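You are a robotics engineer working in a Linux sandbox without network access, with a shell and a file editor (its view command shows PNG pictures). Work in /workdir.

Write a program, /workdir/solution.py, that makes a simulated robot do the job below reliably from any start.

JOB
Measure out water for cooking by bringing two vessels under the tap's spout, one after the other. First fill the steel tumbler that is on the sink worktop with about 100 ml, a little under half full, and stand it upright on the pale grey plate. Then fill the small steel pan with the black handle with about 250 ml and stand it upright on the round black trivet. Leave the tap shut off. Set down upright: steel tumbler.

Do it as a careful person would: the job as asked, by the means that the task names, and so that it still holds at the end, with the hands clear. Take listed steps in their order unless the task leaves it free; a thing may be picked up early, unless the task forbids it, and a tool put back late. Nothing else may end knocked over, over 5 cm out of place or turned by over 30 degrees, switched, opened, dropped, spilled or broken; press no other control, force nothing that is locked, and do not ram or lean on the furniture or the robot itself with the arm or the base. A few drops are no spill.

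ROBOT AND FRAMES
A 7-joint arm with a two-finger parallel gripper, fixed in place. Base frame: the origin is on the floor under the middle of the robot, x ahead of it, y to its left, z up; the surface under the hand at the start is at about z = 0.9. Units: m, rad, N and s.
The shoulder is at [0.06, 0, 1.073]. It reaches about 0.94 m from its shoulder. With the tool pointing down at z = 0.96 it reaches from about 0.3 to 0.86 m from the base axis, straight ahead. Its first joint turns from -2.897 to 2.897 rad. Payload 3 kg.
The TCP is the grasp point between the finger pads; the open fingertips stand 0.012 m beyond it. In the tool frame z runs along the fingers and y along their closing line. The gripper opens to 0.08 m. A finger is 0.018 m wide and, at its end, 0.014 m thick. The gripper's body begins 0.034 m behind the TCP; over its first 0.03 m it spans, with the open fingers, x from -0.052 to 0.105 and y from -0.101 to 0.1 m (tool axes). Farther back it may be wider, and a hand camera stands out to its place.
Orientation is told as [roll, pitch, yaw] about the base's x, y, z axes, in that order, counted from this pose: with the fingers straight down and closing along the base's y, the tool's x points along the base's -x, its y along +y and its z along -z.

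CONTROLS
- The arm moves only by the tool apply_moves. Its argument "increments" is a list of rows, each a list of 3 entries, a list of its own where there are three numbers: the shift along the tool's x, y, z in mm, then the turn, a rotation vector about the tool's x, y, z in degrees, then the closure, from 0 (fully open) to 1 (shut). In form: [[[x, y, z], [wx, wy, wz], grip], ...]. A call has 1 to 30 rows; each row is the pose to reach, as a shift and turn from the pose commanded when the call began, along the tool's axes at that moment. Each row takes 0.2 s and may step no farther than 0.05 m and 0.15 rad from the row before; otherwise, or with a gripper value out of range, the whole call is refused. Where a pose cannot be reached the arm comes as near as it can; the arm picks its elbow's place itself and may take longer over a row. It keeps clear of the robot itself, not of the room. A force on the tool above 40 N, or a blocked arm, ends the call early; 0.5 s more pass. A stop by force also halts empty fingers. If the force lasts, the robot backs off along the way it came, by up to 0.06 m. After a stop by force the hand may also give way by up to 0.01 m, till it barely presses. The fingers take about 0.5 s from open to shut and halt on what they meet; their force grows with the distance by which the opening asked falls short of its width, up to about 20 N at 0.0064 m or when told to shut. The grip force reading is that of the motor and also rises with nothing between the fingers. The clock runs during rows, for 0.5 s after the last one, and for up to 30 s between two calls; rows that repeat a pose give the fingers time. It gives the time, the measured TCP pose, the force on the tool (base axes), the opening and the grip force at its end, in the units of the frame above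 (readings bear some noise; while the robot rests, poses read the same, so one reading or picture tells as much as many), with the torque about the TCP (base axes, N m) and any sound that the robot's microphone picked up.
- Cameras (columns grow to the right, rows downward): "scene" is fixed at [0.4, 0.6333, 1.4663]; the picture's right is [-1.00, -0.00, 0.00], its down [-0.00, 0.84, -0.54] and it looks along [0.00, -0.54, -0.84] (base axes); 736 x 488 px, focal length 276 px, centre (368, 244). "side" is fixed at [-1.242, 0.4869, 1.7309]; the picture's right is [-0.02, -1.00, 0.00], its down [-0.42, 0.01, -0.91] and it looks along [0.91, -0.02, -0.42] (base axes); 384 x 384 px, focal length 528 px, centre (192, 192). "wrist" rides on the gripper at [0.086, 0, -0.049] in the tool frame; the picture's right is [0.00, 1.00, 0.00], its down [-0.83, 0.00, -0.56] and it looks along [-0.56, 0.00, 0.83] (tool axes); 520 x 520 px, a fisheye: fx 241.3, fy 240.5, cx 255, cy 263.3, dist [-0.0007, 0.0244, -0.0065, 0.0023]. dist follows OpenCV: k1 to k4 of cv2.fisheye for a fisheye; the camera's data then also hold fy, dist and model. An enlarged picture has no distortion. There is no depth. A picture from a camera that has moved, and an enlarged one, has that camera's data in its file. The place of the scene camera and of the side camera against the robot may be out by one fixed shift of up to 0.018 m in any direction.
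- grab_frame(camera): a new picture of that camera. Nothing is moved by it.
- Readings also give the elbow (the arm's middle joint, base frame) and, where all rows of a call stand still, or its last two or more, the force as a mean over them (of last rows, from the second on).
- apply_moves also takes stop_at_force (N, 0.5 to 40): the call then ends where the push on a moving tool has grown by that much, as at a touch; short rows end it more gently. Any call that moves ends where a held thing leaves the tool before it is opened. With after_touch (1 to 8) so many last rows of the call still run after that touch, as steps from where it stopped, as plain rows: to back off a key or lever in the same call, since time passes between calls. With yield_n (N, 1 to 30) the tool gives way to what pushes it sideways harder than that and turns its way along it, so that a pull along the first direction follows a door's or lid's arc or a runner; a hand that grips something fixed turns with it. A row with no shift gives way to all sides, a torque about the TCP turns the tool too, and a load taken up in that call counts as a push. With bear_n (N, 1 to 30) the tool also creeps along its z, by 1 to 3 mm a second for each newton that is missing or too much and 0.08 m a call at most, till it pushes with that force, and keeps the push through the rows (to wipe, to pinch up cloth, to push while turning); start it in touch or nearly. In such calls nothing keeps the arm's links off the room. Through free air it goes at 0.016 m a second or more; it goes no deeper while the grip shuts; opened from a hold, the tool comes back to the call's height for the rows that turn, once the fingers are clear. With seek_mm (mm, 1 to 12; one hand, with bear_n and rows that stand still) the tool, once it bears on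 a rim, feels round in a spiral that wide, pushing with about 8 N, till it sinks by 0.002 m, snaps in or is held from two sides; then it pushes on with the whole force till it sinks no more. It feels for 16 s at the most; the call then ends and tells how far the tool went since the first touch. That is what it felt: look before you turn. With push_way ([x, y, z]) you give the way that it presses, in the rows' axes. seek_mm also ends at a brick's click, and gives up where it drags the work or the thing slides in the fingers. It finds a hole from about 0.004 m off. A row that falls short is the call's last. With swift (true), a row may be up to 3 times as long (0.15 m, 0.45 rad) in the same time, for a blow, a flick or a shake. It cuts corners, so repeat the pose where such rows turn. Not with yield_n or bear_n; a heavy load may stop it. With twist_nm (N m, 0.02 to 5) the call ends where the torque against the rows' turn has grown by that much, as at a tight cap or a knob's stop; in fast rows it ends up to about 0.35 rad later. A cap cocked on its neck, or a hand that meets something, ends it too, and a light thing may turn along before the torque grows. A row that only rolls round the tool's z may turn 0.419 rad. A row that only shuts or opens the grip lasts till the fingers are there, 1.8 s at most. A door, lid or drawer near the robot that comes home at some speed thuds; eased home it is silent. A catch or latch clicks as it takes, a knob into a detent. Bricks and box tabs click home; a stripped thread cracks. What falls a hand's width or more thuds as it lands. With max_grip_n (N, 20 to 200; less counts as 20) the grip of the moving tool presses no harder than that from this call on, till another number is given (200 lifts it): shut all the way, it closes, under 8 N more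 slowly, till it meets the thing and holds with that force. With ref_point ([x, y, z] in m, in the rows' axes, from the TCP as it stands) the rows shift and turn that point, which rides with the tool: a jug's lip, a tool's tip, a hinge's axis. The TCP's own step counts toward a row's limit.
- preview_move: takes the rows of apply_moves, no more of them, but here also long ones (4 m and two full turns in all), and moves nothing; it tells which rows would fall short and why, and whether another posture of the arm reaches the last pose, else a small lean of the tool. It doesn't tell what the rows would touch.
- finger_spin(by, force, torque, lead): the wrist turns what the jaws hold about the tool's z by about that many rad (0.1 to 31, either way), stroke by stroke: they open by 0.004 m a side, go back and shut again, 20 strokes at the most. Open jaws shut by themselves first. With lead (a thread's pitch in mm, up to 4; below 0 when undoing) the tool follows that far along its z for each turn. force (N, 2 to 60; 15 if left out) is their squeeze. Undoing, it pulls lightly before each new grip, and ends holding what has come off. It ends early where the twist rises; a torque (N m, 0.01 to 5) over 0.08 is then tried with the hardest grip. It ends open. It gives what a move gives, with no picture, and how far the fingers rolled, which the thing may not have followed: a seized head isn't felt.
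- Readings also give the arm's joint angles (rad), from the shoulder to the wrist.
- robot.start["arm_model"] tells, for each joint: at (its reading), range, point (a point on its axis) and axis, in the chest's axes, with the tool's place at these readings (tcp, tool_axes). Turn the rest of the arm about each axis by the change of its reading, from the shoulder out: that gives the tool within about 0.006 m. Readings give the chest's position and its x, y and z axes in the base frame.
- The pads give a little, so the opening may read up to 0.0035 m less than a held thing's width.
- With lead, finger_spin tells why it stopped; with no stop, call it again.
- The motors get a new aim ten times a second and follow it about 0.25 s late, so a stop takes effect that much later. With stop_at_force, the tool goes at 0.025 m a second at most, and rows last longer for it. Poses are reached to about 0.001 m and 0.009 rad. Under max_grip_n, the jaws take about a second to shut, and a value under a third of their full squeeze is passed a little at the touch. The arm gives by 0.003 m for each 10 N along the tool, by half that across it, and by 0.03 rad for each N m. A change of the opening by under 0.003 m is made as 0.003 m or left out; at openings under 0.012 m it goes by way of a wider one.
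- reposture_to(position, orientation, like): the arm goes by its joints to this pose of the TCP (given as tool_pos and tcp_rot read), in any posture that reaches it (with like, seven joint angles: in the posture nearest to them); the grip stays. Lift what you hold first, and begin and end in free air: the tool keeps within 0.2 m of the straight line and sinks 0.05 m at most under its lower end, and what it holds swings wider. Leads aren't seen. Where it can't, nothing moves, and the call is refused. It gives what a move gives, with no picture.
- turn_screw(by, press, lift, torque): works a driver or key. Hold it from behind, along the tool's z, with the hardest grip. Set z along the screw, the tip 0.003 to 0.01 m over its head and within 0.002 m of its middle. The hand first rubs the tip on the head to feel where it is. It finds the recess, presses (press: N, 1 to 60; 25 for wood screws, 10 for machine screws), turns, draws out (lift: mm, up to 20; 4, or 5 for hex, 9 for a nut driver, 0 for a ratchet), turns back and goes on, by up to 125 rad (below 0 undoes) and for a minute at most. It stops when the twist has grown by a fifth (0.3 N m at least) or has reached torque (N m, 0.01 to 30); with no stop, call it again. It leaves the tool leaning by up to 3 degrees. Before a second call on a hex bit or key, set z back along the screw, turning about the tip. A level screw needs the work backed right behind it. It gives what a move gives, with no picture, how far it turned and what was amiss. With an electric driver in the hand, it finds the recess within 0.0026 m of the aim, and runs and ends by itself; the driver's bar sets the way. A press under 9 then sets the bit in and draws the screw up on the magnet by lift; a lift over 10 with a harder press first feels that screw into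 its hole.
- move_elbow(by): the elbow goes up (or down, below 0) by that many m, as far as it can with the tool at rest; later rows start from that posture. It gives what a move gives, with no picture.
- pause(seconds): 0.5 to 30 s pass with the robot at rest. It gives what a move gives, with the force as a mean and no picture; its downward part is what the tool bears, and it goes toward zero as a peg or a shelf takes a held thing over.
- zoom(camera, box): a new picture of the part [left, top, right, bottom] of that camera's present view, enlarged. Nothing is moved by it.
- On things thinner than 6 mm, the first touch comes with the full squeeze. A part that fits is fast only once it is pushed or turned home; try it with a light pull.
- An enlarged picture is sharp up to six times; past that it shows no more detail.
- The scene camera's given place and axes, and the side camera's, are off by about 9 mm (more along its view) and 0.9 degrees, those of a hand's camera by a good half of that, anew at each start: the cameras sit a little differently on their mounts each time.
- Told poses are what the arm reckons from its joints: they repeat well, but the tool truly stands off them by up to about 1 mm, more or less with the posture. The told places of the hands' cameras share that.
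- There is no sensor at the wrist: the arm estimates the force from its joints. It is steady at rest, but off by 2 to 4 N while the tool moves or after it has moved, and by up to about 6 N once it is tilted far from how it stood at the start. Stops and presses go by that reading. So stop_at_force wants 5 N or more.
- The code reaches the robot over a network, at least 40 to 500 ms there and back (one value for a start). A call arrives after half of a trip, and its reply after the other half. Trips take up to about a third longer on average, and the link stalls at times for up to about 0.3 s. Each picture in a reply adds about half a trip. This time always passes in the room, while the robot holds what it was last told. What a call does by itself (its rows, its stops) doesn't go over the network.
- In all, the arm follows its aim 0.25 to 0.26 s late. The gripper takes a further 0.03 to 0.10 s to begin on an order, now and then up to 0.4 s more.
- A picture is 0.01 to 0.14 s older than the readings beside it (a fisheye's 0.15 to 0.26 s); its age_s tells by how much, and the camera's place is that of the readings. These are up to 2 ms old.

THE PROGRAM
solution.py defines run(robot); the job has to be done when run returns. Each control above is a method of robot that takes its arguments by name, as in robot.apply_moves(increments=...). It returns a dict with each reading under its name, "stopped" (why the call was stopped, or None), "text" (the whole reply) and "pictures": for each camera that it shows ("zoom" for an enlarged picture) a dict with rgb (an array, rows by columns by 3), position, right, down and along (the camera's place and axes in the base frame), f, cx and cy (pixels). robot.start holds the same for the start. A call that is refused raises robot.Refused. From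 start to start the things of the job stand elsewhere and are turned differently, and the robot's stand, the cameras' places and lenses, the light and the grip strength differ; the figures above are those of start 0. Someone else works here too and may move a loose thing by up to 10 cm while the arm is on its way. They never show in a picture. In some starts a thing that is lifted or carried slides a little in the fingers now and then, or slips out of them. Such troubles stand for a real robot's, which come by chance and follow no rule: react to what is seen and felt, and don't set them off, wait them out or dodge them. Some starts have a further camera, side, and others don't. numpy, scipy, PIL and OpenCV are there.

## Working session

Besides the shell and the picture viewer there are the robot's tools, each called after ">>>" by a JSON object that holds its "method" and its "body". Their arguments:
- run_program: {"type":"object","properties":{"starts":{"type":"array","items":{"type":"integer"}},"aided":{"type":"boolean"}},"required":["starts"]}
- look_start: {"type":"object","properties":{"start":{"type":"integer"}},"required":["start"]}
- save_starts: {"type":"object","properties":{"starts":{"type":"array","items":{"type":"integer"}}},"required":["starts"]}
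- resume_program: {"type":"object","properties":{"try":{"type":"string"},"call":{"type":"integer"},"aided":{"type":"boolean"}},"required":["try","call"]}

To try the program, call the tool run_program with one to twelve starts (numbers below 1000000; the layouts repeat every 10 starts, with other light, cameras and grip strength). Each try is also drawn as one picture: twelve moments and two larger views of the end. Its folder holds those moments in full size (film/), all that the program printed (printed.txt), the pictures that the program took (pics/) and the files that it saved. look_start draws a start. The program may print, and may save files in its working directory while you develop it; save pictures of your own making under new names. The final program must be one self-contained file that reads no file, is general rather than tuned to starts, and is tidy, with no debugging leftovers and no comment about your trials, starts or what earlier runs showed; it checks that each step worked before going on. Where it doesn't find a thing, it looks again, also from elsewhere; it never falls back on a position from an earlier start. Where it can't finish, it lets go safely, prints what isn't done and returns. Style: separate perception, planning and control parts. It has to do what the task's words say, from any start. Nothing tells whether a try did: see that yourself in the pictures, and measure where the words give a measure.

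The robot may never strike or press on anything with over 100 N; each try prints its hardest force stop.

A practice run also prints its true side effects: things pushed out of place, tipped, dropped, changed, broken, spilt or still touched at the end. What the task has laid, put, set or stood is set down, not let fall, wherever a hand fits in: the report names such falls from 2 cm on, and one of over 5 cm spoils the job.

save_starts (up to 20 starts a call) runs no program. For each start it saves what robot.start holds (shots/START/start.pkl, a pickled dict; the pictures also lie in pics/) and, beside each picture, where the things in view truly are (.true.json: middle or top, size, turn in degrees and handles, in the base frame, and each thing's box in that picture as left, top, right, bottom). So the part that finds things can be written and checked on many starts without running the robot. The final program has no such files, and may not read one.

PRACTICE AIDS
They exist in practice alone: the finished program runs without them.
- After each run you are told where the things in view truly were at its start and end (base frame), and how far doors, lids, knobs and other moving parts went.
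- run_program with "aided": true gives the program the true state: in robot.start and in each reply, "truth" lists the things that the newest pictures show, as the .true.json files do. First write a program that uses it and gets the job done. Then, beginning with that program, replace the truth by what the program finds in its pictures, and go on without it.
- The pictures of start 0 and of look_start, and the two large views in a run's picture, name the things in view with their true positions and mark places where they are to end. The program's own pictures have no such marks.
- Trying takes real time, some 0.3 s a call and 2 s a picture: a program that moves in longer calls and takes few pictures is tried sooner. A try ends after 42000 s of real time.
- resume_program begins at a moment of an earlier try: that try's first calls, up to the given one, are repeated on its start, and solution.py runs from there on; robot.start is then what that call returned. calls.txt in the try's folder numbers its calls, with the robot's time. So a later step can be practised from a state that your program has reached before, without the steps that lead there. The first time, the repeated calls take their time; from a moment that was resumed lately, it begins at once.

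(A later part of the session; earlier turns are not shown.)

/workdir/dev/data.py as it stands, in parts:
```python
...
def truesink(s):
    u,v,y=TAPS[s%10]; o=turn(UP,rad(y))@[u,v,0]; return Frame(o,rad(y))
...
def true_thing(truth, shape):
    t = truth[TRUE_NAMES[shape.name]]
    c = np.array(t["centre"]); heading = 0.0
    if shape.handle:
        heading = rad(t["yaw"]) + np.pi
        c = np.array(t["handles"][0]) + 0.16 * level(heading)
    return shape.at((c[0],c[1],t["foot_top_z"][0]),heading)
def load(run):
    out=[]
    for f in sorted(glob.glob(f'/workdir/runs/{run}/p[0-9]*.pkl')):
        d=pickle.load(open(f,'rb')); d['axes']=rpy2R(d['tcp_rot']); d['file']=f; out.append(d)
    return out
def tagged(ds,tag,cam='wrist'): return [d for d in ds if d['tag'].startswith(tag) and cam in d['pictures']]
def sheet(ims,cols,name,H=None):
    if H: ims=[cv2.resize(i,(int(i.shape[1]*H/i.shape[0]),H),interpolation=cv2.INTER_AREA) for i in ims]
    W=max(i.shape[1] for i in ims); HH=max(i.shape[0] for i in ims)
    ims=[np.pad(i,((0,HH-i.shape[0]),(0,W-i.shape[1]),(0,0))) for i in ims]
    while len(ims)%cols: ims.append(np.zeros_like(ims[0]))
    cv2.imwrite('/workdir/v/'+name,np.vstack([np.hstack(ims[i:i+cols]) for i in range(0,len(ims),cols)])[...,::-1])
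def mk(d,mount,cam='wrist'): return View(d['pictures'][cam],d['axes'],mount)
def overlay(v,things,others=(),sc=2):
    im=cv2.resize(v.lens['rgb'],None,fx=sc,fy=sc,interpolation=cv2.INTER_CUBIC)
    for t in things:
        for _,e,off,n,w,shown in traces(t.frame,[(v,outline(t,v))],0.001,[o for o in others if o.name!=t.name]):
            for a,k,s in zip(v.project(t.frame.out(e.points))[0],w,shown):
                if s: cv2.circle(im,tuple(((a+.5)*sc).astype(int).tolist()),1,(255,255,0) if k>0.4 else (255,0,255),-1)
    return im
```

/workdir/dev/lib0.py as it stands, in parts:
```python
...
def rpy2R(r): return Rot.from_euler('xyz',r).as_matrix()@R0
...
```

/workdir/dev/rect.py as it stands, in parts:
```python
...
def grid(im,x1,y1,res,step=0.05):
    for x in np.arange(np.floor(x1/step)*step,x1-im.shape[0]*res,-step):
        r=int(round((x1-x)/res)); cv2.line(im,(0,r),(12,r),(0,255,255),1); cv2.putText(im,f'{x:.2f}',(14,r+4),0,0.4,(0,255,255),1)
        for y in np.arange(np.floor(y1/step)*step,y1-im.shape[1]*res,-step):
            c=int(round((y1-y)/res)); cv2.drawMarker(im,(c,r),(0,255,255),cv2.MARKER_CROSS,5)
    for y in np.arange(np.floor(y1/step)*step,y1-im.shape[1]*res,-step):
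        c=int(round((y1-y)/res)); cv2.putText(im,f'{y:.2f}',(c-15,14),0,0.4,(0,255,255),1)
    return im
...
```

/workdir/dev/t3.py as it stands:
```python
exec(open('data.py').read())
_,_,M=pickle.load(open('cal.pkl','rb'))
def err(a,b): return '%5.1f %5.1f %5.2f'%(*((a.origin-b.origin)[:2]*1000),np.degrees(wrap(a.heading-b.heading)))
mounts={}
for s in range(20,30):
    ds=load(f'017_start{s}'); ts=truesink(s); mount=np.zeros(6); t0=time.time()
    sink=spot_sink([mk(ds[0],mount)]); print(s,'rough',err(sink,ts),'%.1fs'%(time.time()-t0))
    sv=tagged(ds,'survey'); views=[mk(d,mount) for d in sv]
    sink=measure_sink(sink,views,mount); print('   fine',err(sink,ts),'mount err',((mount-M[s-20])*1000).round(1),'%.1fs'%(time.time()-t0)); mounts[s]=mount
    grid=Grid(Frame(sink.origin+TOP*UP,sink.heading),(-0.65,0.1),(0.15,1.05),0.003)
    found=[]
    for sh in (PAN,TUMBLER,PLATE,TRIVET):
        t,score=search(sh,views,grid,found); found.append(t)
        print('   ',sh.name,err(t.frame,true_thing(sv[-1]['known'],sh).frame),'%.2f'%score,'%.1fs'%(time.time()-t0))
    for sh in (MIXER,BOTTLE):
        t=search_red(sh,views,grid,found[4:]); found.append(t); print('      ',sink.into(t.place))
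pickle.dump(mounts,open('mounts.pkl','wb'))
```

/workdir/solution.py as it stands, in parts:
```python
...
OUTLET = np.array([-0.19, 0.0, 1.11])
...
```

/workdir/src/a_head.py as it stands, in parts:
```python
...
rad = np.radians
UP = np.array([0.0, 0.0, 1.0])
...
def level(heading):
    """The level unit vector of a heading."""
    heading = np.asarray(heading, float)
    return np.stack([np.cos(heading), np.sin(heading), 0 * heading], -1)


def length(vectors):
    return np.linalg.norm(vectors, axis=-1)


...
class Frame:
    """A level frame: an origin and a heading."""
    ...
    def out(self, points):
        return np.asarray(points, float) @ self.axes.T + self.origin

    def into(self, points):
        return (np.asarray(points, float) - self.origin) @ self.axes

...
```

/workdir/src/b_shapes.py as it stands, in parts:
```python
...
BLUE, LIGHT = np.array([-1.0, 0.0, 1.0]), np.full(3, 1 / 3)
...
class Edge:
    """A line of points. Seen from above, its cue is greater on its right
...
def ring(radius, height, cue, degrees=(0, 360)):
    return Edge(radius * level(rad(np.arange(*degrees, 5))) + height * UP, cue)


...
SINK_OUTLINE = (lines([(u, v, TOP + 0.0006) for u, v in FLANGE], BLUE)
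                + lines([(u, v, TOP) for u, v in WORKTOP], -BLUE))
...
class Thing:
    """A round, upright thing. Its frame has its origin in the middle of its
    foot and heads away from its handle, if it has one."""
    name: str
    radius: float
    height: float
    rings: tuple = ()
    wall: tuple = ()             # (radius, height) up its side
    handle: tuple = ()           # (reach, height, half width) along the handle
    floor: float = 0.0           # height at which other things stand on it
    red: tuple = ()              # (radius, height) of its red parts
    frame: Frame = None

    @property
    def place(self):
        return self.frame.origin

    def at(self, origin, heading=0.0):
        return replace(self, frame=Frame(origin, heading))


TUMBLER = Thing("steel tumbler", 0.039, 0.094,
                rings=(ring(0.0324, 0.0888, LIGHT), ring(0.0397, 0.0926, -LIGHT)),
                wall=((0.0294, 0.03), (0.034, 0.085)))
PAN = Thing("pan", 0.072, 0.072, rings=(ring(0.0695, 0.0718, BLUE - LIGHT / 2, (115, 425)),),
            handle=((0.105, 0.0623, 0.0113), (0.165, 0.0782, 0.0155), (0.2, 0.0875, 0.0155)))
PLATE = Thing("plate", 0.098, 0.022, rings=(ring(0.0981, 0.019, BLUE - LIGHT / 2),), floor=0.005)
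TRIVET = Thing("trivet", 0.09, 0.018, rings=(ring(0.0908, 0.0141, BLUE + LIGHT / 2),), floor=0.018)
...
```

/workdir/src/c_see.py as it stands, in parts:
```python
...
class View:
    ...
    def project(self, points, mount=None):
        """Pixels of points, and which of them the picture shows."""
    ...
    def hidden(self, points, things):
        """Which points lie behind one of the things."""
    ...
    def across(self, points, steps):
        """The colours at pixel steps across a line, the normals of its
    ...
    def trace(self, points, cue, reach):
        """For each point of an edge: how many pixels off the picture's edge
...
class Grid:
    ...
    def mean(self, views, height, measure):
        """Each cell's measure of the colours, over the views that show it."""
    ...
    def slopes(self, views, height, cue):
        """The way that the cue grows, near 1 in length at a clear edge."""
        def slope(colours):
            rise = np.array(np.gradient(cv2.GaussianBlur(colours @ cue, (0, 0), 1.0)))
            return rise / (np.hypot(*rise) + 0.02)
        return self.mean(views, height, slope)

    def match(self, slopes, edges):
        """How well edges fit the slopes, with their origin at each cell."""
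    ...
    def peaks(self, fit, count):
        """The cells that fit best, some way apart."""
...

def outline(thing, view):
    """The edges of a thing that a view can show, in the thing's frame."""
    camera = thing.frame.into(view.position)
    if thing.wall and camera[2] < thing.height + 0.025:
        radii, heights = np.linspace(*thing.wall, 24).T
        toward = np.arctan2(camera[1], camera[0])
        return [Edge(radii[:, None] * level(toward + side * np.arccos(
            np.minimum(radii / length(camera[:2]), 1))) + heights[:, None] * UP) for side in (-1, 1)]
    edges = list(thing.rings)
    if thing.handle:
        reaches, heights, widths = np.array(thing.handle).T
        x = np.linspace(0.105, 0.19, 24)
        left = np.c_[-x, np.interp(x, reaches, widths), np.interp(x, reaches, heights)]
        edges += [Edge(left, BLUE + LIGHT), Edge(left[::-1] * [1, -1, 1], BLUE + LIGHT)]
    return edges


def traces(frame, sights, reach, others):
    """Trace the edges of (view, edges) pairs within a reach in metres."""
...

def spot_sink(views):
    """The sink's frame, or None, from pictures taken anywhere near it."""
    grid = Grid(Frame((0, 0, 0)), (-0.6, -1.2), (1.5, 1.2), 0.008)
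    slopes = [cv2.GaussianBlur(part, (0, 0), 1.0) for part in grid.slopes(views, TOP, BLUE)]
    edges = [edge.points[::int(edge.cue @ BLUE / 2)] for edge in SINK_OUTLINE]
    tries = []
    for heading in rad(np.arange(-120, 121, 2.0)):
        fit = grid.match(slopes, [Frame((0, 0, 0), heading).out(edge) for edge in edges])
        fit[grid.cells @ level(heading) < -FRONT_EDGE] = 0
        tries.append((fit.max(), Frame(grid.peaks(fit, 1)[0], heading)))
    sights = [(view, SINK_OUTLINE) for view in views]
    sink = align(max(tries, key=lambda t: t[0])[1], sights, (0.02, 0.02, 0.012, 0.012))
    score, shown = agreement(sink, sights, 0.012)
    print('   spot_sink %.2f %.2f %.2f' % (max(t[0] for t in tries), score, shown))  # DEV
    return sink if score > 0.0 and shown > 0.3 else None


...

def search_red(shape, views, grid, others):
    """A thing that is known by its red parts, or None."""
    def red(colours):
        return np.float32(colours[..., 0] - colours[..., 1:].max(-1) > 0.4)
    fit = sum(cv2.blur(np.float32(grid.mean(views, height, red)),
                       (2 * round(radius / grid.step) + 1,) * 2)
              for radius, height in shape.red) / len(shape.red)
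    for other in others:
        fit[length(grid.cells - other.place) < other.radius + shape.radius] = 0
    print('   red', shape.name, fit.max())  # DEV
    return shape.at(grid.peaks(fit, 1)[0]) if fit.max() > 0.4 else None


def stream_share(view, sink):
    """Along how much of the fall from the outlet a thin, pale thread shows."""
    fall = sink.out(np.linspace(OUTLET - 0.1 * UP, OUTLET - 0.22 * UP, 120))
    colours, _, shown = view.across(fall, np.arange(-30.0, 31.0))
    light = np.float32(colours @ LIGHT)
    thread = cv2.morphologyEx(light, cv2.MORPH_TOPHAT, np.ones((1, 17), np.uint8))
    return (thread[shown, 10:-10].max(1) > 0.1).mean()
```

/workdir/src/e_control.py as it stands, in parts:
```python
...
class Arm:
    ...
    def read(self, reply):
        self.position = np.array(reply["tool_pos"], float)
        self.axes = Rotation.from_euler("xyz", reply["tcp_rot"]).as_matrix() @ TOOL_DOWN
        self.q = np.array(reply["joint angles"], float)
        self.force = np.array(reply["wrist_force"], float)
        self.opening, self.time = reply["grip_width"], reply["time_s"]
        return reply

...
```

```bash
cd /workdir/src; python3 - <<'E'
s=open('c_see.py').read()
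a=s.index('def outline(thing, view):'); b=s.index('def spot_sink')
s=s[:a]+'''def traces(frame, edges, views, reach, others):
    """Trace a frame's edges in the views, within a reach in metres."""
    for view in views:
        for edge in edges:
            points = frame.out(edge.points)
            scale = view.lens["f"] / length(points - view.position).mean()
            pixels = max(round(reach * scale), 2)
            offsets, normals, sure, shown = view.trace(points, edge.cue, pixels)
            shown &= ~view.hidden(points, others)
            weights = sure * shown / (1 + (1.5 * offsets / pixels) ** 4)
            yield view, edge, offsets, normals, weights, shown


def agreement(frame, edges, views, reach=0.001, others=()):
    """The share of the shown edges that the pictures bear out, and the share
    of the edges that is shown."""
    found, shown = np.hstack([trace[-2:] for trace in traces(frame, edges, views, reach, others)])
    return found.sum() / max(shown.sum(), 1), shown.mean()


def align(frame, edges, views, reaches, others=(), mount=None):
    """Shift and turn a frame till its edges lie on those of the pictures.
    A mount, if given, is corrected along with it."""
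    def pixels(view, edge, x):
        placed = Frame((x[0], x[1], frame.origin[2]), x[2]).out(edge.points)
        return view.project(placed, None if mount is None else x[3:])[0]

    x = np.r_[frame.origin[:2], frame.heading, [] if mount is None else mount]
    guess = np.r_[x[:3], 0 * x[3:]]
    spread = np.array([0.01, 0.01, 0.1] + [0.005] * 3 + [0.008] * 3)[:len(x)]
    for reach in reaches:
        rows, misses = [np.diag(1 / spread)], [(guess - x) / spread]
        for view, edge, offsets, normals, weights, _ in traces(frame, edges, views, reach, others):
            moved = np.array([pixels(view, edge, x + step) for step in 1e-5 * np.eye(len(x))])
            rows.append((((moved - pixels(view, edge, x)) * normals).sum(2) * weights).T / 1e-5)
            misses.append(offsets * weights)
        x += np.linalg.lstsq(np.concatenate(rows), np.concatenate(misses), rcond=None)[0]
        frame = Frame((x[0], x[1], frame.origin[2]), x[2])
        if mount is not None:
            mount[:] = x[3:]
    return frame


'''+s[b:]
a=s.index('    sights = [(view, SINK_OUTLINE) for view in views]\n    sink = align(max'); b=s.index('def search_red')
s=s[:a]+'''    sink = align(max(tries, key=lambda t: t[0])[1], SINK_OUTLINE, views, (0.02, 0.02, 0.015))
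    score, shown = agreement(sink, SINK_OUTLINE, views, 0.015)
    print('   spot_sink %.2f %.2f %.2f' % (max(t[0] for t in tries), score, shown))  # DEV
    return sink if score > 0.0 and shown > 0.4 else None


def measure_sink(sink, views, mount):
    """The sink's frame, or None, from pictures all round. Corrects the mount."""
    reaches = 0.03, 0.03, 0.02, 0.012, 0.008, 0.005, 0.003, 0.003
    sink = align(sink, SINK_OUTLINE, views, reaches, mount=mount)
    print('   measure_sink %.2f' % agreement(sink, SINK_OUTLINE, views)[0], np.round(mount * 1000, 1))  # DEV
    return sink if agreement(sink, SINK_OUTLINE, views)[0] > 0.45 else None


def confirm(thing, views, others):
    """The thing as the pictures show it close to where it is thought to be,
    and how well they bear it out (None if they show too little of it)."""
    if agreement(thing.frame, thing.outline, views, others=others)[1] < 0.3:
        return thing, None
    frame = align(thing.frame, thing.outline, views, (0.008, 0.006, 0.003, 0.002), others)
    return replace(thing, frame=frame), agreement(frame, thing.outline, views, others=others)[0]


def search(shape, views, grid, others):
    """The best place for a thing that stands on the grid, and its score."""
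    fit = sum(grid.match(grid.slopes(views, edge.points[0, 2], edge.cue), [edge.points])
              for edge in shape.rings)
    found = []
    for place in grid.peaks(fit, 3):
        thing = shape.at(place)
        if shape.handle:
            sides = shape.outline[len(shape.rings):]
            thing = max((shape.at(place, heading) for heading in rad(np.arange(0, 360, 4))),
                        key=lambda t: np.prod(agreement(t.frame, sides, views, 0.008)))
        found.append(confirm(thing, views, others))
    return max(((thing, score or 0.0) for thing, score in found), key=lambda pair: pair[1])


def flanks_shown(thing, view):
    """Whether a view from the side shows both flanks where they should be."""
    camera = thing.frame.into(view.position)
    radii, heights = np.linspace(*thing.wall, 24).T
    toward, spread = np.arctan2(camera[1], camera[0]), np.arccos(radii / length(camera[:2]))
    flanks = [Edge(radii[:, None] * level(toward + side * spread) + heights[:, None] * UP)
              for side in (-1, 1)]
    print('   flanks', [round(agreement(thing.frame, [flank], [view], 0.004)[0], 2) for flank in flanks])  # DEV
    return min(agreement(thing.frame, [flank], [view], 0.004)[0] for flank in flanks) > 0.35


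'''+s[b:]
open('c_see.py','w').write(s)
s=open('b_shapes.py').read()
s=s.replace('''    def at(self''','''    @property
    def outline(self):
        """Its rings, then the two sides of its handle."""
        if not self.handle:
            return self.rings
        reaches, heights, widths = np.array(self.handle).T
        x = np.linspace(0.105, 0.19, 24)
        left = np.c_[-x, np.interp(x, reaches, widths), np.interp(x, reaches, heights)]
        return *self.rings, Edge(left, BLUE + LIGHT), Edge(left[::-1] * [1, -1, 1], BLUE + LIGHT)

    def at(self''')
open('b_shapes.py','w').write(s)
E
cd ../dev; sed -i 's/traces(t.frame,\[(v,outline(t,v))\],0.001/traces(t.frame,t.outline,[v],0.001/' data.py
cat > t7.py <<'E'
exec(open('data.py').read())
import builtins
mounts=pickle.load(open('mounts.pkl','rb')); rng=np.random.default_rng(0)
for run,s in (('008_start0',0),('008_start1',1),('016_start0',0)):
    ds=load(run); mount=np.zeros(6); sink=measure_sink(truesink(s),[mk(d,mount) for d in tagged(ds,'survey')],mount)
    for d in tagged(ds,'zstream','zoom'): print(d['tag'],stream_share(mk(d,mount,'zoom'),sink))
    for tag,held in (('over_plate',TUMBLER),('stood_steel',None),('stood_pan',None),('over_trivet',PAN),('lifted_pan',PAN),('gripped_pan',None)):
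        for d in tagged(ds,tag):
            things=[true_thing(d['known'],sh) for sh in (TUMBLER,PAN,PLATE,TRIVET)]
            r=[confirm(t,[mk(d,mount)],[o for o in things if o is not t]) for t in things]
            print(tag,[(t.name,None if sc is None else round(sc,2),round(length(g.place-t.place)*1000,1)) for t,(g,sc) in zip(things,r)])
for s in range(20,30):
    ds=load(f'017_start{s}'); d=tagged(ds,'near_steel')[0]; v=mk(d,mounts[s]); t=true_thing(d['known'],TUMBLER)
    print=builtins.print
    flanks_shown(t,v); print=lambda *a:None
    builtins.print([np.mean([flanks_shown(t.at(t.place+r*level(a)),v) for a in np.arange(0,6.28,.2)]).round(2) for r in (.002,.005,.01,.02,.04)])
print=builtins.print
for s in range(20):
    d=pickle.load(open(f'/workdir/shots/{s}/start.pkl','rb')); d['axes']=rpy2R(d['tcp_rot'])
    k=spot_sink([mk(d,np.zeros(6))]); print(s,(k.origin-truesink(s).origin).round(3),round(np.degrees(k.heading-truesink(s).heading),1))
E
python3 t7.py 2>&1 | sed 's/np.float64//g'
```

```text
   measure_sink 0.66 [ -2.2  -0.2   2.  -11.8  -2.9  -5.1]
zstream_dry 0.16666666666666666
zstream_wet 0.7416666666666667
zstream_wet 0.85
over_plate [('steel tumbler', (0.18), (6.3)), ('pan', None, (0.0)), ('plate', (0.88), (0.3)), ('trivet', (0.77), (1.4))]
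stood_steel [('steel tumbler', (0.62), (1.1)), ('pan', None, (0.0)), ('plate', (0.89), (0.3)), ('trivet', (0.84), (0.9))]
stood_pan [('steel tumbler', None, (0.0)), ('pan', (0.77), (1.1)), ('plate', (0.99), (1.0)), ('trivet', (0.98), (0.8))]
over_trivet [('steel tumbler', None, (0.0)), ('pan', (0.61), (1.1)), ('plate', (1.0), (1.2)), ('trivet', (0.92), (0.3))]
lifted_pan [('steel tumbler', None, (0.0)), ('pan', (0.44), (2.9)), ('plate', None, (0.0)), ('trivet', (0.88), (0.7))]
gripped_pan [('steel tumbler', None, (0.0)), ('pan', (0.57), (1.1)), ('plate', None, (0.0)), ('trivet', (0.92), (0.8))]
   measure_sink 0.63 [ 1.7  2.  -4.  -2.2 -9.  -2.7]
zstream_dry 0.19166666666666668
zstream_wet 0.7
zstream_wet 0.7083333333333334
zstream_shut 0.35833333333333334
over_plate [('steel tumbler', (0.3), (5.8)), ('pan', None, (0.0)), ('plate', (0.8), (0.6)), ('trivet', (0.69), (1.8))]
stood_steel [('steel tumbler', (0.55), (0.5)), ('pan', None, (0.0)), ('plate', (0.83), (1.0)), ('trivet', (0.78), (1.4))]
stood_pan [('steel tumbler', None, (0.0)), ('pan', (0.95), (0.1)), ('plate', (0.95), (0.7)), ('trivet', (0.89), (1.2))]
over_trivet [('steel tumbler', None, (0.0)), ('pan', (0.2), (4.4)), ('plate', None, (0.0)), ('trivet', None, (0.0))]
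lifted_pan [('steel tumbler', None, (0.0)), ('pan', (0.44), (2.2)), ('plate', None, (0.0)), ('trivet', (0.84), (0.9))]
gripped_pan [('steel tumbler', None, (0.0)), ('pan', (0.5), (1.9)), ('plate', None, (0.0)), ('trivet', (0.91), (1.7))]
   measure_sink 0.66 [ -2.3   0.4   1.9 -11.3  -3.   -3.8]
zstream_dry 0.175
stood_pan [('steel tumbler', None, (0.0)), ('pan', (0.8), (0.4)), ('plate', None, (0.0)), ('trivet', None, (0.0))]
over_trivet [('steel tumbler', None, (0.0)), ('pan', (0.58), (3.0)), ('plate', None, (0.0)), ('trivet', None, (0.0))]
lifted_pan [('steel tumbler', None, (0.0)), ('pan', (0.51), (2.5)), ('plate', None, (0.0)), ('trivet', (0.77), (1.5))]
gripped_pan [('steel tumbler', None, (0.0)), ('pan', (0.49), (1.1)), ('plate', None, (0.0)), ('trivet', (0.76), (2.4))]
   flanks [(0.73), (0.92)]
[(1.0), (0.22), (0.03), (0.0), (0.0)]
   flanks [(0.96), (0.97)]
[(1.0), (0.53), (0.28), (0.09), (0.03)]
   flanks [(0.99), (0.95)]
[(1.0), (0.47), (0.19), (0.06), (0.03)]
   flanks [(0.91), (0.99)]
[(1.0), (0.69), (0.44), (0.12), (0.03)]
   flanks [(0.96), (0.66)]
[(1.0), (0.47), (0.19), (0.16), (0.06)]
   flanks [(0.61), (0.69)]
[(0.66), (0.56), (0.25), (0.09), (0.06)]
   flanks [(0.89), (0.93)]
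[(1.0), (0.97), (0.38), (0.19), (0.06)]
   flanks [(0.96), (0.76)]
[(1.0), (0.44), (0.25), (0.16), (0.06)]
   flanks [(0.94), (0.98)]
[(1.0), (0.72), (0.59), (0.34), (0.09)]
   flanks [(0.67), (0.94)]
[(1.0), (0.91), (0.38), (0.22), (0.12)]
   spot_sink 0.40 0.58 0.99
0 [-0.002 -0.01   0.   ] -0.2
   spot_sink 0.42 0.73 0.92
1 [-0.001 -0.     0.   ] -0.1
   spot_sink 0.36 0.45 1.00
2 [-0.022  0.024  0.   ] -0.1
   spot_sink 0.50 0.79 0.95
3 [ 0.001 -0.003  0.   ] 0.0
   spot_sink 0.42 0.59 1.00
4 [0.    0.002 0.   ] 0.1
   spot_sink 0.45 0.68 0.90
5 [-0.004 -0.004  0.   ] 0.1
   spot_sink 0.42 0.63 0.97
6 [-0.002 -0.001  0.   ] -0.0
   spot_sink 0.43 0.68 0.88
7 [-0.002 -0.001  0.   ] -0.6
   spot_sink 0.41 0.65 0.86
8 [-0.006  0.007  0.   ] 0.2
   spot_sink 0.48 0.72 0.96
9 [0.003 0.005 0.   ] -0.0
   spot_sink 0.39 0.59 0.97
10 [ 0.001 -0.007  0.   ] 0.3
   spot_sink 0.26 0.46 0.74
11 [-0.003  0.002  0.   ] 0.3
   spot_sink 0.30 0.42 0.93
12 [-0.016  0.02   0.   ] -0.4
   spot_sink 0.35 0.62 0.82
13 [-0.006 -0.001  0.   ] 0.5
   spot_sink 0.41 0.68 0.86
14 [ 0.004 -0.005  0.   ] -0.8
   spot_sink 0.38 0.53 1.00
15 [0.007 0.001 0.   ] 0.5
   spot_sink 0.28 0.35 1.00
16 [-0.009 -0.003  0.   ] 0.2
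   spot_sink 0.45 0.70 0.92
17 [0.001 0.002 0.   ] 0.2
   spot_sink 0.34 0.39 1.00
18 [-0.004 -0.002  0.   ] 0.9
   spot_sink 0.45 0.69 0.92
19 [ 0.    -0.004  0.   ] -0.2
```

```bash
cd /workdir/dev; cat > t8.py <<'E'
exec(open('data.py').read())
ims=[]
for run,s in (('008_start0',0),('008_start1',1),('016_start0',0)):
    ds=load(run); mount=np.zeros(6); sink=measure_sink(truesink(s),[mk(d,mount) for d in tagged(ds,'survey')],mount)
    for d in tagged(ds,'zstream','zoom'):
        v=mk(d,mount,'zoom')
        fall = sink.out(np.linspace(OUTLET - 0.04 * UP, OUTLET - 0.28 * UP, 480))
        colours, _, shown = v.across(fall, np.arange(-40.0, 41.0))
        light = np.float32(colours @ LIGHT)
        thread = cv2.morphologyEx(light, cv2.MORPH_TOPHAT, np.ones((1, 17), np.uint8))
        thread = cv2.morphologyEx(thread, cv2.MORPH_OPEN, np.ones((15, 1), np.uint8))
        ims.append(np.hstack([np.clip(np.exp(colours)-12,0,255)*shown[:,None,None],np.repeat(np.clip(thread*800,0,255)[...,None],3,2)]).astype(np.uint8))
        print(d['tag'],[(thread[a:a+80,20:-20].max(1)>0.08).mean().round(2) for a in range(0,480,80)])
sheet(ims,8,'m.png',720)
E
python3 t8.py | sed 's/np.float64//g'
```

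```text
   measure_sink 0.66 [ -2.2  -0.2   2.  -11.8  -2.9  -5.1]
zstream_dry [(0.0), (0.0), (0.0), (0.0), (0.0), (0.0)]
zstream_wet [(0.61), (0.75), (0.44), (0.82), (0.7), (0.46)]
zstream_wet [(0.71), (0.62), (0.85), (0.71), (0.75), (0.39)]
   measure_sink 0.63 [ 1.7  2.  -4.  -2.2 -9.  -2.7]
zstream_dry [(0.0), (0.0), (0.0), (0.0), (0.0), (0.0)]
zstream_wet [(1.0), (0.81), (0.75), (0.39), (0.41), (0.24)]
zstream_wet [(0.96), (0.82), (0.75), (0.21), (0.4), (0.22)]
zstream_shut [(0.0), (0.0), (0.0), (0.0), (0.0), (0.0)]
   measure_sink 0.66 [ -2.3   0.4   1.9 -11.3  -3.   -3.8]
zstream_dry [(0.0), (0.0), (0.0), (0.0), (0.0), (0.0)]
```

View /workdir/v/m.png

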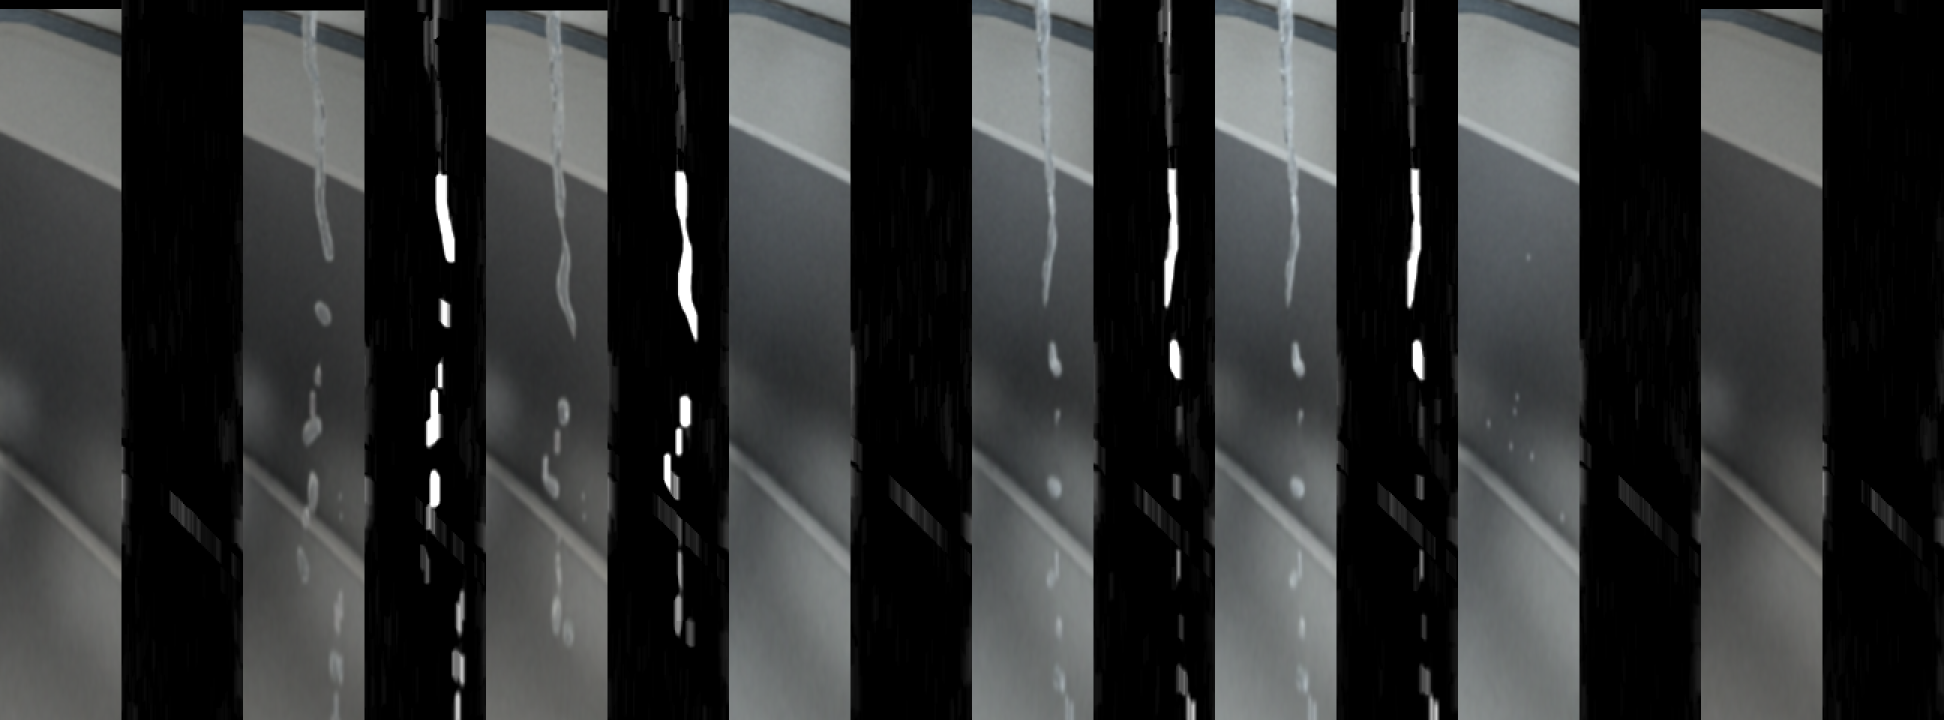

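```bash
cd /workdir/src; python3 - <<'E'
s=open('c_see.py').read()
a=s.index('def flanks_shown'); b=s.index('def search_red')
s=s[:a]+'''def flanks_shown(thing, view):
    """Whether a view from the side shows both flanks where they should be."""
    camera = thing.frame.into(view.position)
    radii, heights = np.linspace(*thing.wall, 40).T
    toward, spread = np.arctan2(camera[1], camera[0]), np.arccos(radii / length(camera[:2]))
    steps = np.arange(-30.0, 31.0)
    for side in (-1, 1):
        flank = radii[:, None] * level(toward + side * spread) + heights[:, None] * UP
        colours = view.across(thing.frame.out(flank), steps)[0]
        contrast = np.percentile(length(colours[:, 2:] - colours[:, :-2]), 30, axis=0)
        print('   flank', steps[1:-1][contrast.argmax()], round(contrast.max() / np.median(contrast), 1))  # DEV
        if abs(steps[1:-1][contrast.argmax()]) > 8 or contrast.max() < 2 * np.median(contrast):
            return False
    return True


'''+s[b:]
a=s.index('def stream_share')
s=s[:a]+'''def stream_shown(view, sink):
    """Whether a thin, pale thread hangs from the outlet in an enlarged view."""
    fall = sink.out(np.linspace(OUTLET - 0.06 * UP, OUTLET - 0.19 * UP, 260))
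    colours, _, shown = view.across(fall, np.arange(-40.0, 41.0))
    thin = cv2.morphologyEx(np.float32(colours @ LIGHT), cv2.MORPH_TOPHAT, np.ones((1, 17)))
    thread = cv2.morphologyEx(thin, cv2.MORPH_OPEN, np.ones((15, 1)))
    print('   stream', (shown & (thread[:, 15:-15].max(1) > 0.08)).mean())  # DEV
    return (shown & (thread[:, 15:-15].max(1) > 0.08)).mean() > 0.12
'''
s=s.replace('''              for edge in shape.rings)
    found = []
    for place in grid.peaks(fit, 3):''','''              for edge in shape.rings if edge.cue is not None)
    found = []
    for place in grid.peaks(fit, 4):''').replace("score > 0.0 and shown > 0.4","score > 0.3 and shown > 0.4")
open('c_see.py','w').write(s)
s=open('b_shapes.py').read()
s=s.replace("ring(0.0397, 0.0926, -LIGHT)","ring(0.0397, 0.0926, None)")
open('b_shapes.py','w').write(s)
E
cd ../dev; sed -i 's/stream_share/stream_shown/; /^for s in range(20):/,$d' t7.py;  python3 t7.py 2>&1 | sed 's/np.float64//g' | grep -vE "^(lifted|gripped|over_tri)"; python3 t3.py | grep -E "tumbler|spot|meas" | cut -c1-60 | paste - - -
```

```text
   measure_sink 0.66 [ -2.2  -0.2   2.  -11.8  -2.9  -5.1]
   stream 0.0
zstream_dry False
   stream 0.5961538461538461
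zstream_wet True
   stream 0.6730769230769231
zstream_wet True
over_plate [('steel tumbler', (0.21), (6.5)), ('pan', None, (0.0)), ('plate', (0.88), (0.3)), ('trivet', (0.77), (1.4))]
stood_steel [('steel tumbler', (0.85), (1.1)), ('pan', None, (0.0)), ('plate', (0.89), (0.3)), ('trivet', (0.84), (0.9))]
stood_pan [('steel tumbler', None, (0.0)), ('pan', (0.77), (1.1)), ('plate', (0.99), (1.0)), ('trivet', (0.98), (0.8))]
   measure_sink 0.63 [ 1.7  2.  -4.  -2.2 -9.  -2.7]
   stream 0.0
zstream_dry False
   stream 0.7423076923076923
zstream_wet True
   stream 0.6807692307692308
zstream_wet True
   stream 0.0
zstream_shut False
over_plate [('steel tumbler', (0.38), (6.9)), ('pan', None, (0.0)), ('plate', (0.8), (0.6)), ('trivet', (0.69), (1.8))]
stood_steel [('steel tumbler', (0.75), (0.7)), ('pan', None, (0.0)), ('plate', (0.83), (1.0)), ('trivet', (0.78), (1.4))]
stood_pan [('steel tumbler', None, (0.0)), ('pan', (0.95), (0.1)), ('plate', (0.95), (0.7)), ('trivet', (0.89), (1.2))]
   measure_sink 0.66 [ -2.3   0.4   1.9 -11.3  -3.   -3.8]
   stream 0.0
zstream_dry False
stood_pan [('steel tumbler', None, (0.0)), ('pan', (0.8), (0.4)), ('plate', None, (0.0)), ('trivet', None, (0.0))]
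   flank -1.0 3.5
   flank -2.0 25.2
[(1.0), (0.41), (0.06), (0.06), (0.03)]
   flank -1.0 47.9
   flank -2.0 21.4
[(1.0), (0.69), (0.12), (0.0), (0.0)]
   flank -2.0 38.2
   flank -2.0 20.3
[(1.0), (0.66), (0.12), (0.0), (0.0)]
   flank -1.0 13.8
   flank -1.0 17.9
[(1.0), (0.62), (0.16), (0.0), (0.0)]
   flank -2.0 9.8
   flank -4.0 5.4
[(1.0), (0.62), (0.12), (0.0), (0.03)]
   flank -5.0 4.7
   flank 29.0 15.3
[(0.44), (0.47), (0.25), (0.06), (0.0)]
   flank -3.0 11.7
   flank -3.0 9.9
[(1.0), (0.59), (0.16), (0.0), (0.0)]
   flank -2.0 11.9
   flank -3.0 4.7
[(1.0), (0.62), (0.16), (0.0), (0.0)]
   flank -1.0 7.5
   flank 1.0 22.2
[(1.0), (0.47), (0.09), (0.0), (0.0)]
   flank -4.0 7.7
   flank -2.0 7.7
[(1.0), (0.62), (0.16), (0.0), (0.03)]
   spot_sink 0.34 0.43 1.00	   measure_sink 0.53 [ 2.6  6.3 -6.1 -2.  -4.3  7.6]	    steel tumbler   0.7   0.5  0.16 0.90 3.0s
   spot_sink 0.33 0.71 0.74	   measure_sink 0.63 [ 3.8 -0.5 -7.  -4.7  3.4 -0.8]	    steel tumbler  -1.0   0.0 -0.04 0.93 2.8s
   spot_sink 0.33 0.40 1.00	   measure_sink 0.61 [-0.4  3.7 -9.2 -3.8  5.1  2.6]	    steel tumbler  -0.7   0.7  0.68 0.92 2.9s
   spot_sink 0.46 0.68 0.97	   measure_sink 0.56 [ 2.1 -6.  -4.7  1.   2.2  1.9]	    steel tumbler   0.7   1.0  0.19 0.92 2.9s
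   spot_sink 0.38 0.64 0.86	   measure_sink 0.63 [ 1.  -0.2  9.5  0.6  3.2 -2.1]	    steel tumbler  -0.2   0.8  0.20 0.91 3.0s
   spot_sink 0.44 0.73 0.88	   measure_sink 0.59 [ -0.3   5.5  -4.    4.6  -8.6 -15.1]	    steel tumbler  -1.0   0.7  0.04 0.90 2.8s
   spot_sink 0.42 0.67 0.89	   measure_sink 0.62 [ 3.1 -3.5 -3.3 -1.  -7.3  5.2]	    steel tumbler   0.3  -0.1  0.46 0.92 3.0s
   spot_sink 0.32 0.70 0.74	   measure_sink 0.64 [ 1.2  3.3  0.   2.4 -3.8  4. ]	    steel tumbler  -0.1   1.0 -0.01 0.87 3.0s
   spot_sink 0.44 0.74 0.88	   measure_sink 0.60 [-5.5 -0.3 -2.1  2.  -2.5  2.3]	    steel tumbler   0.1  -0.4  0.29 0.93 3.0s
   spot_sink 0.49 0.76 0.98	   measure_sink 0.67 [ 3.9 -2.9 -4.4 11.6 -4.1 -2.5]	    steel tumbler   0.2   3.0 -0.13 0.93 2.9s
```

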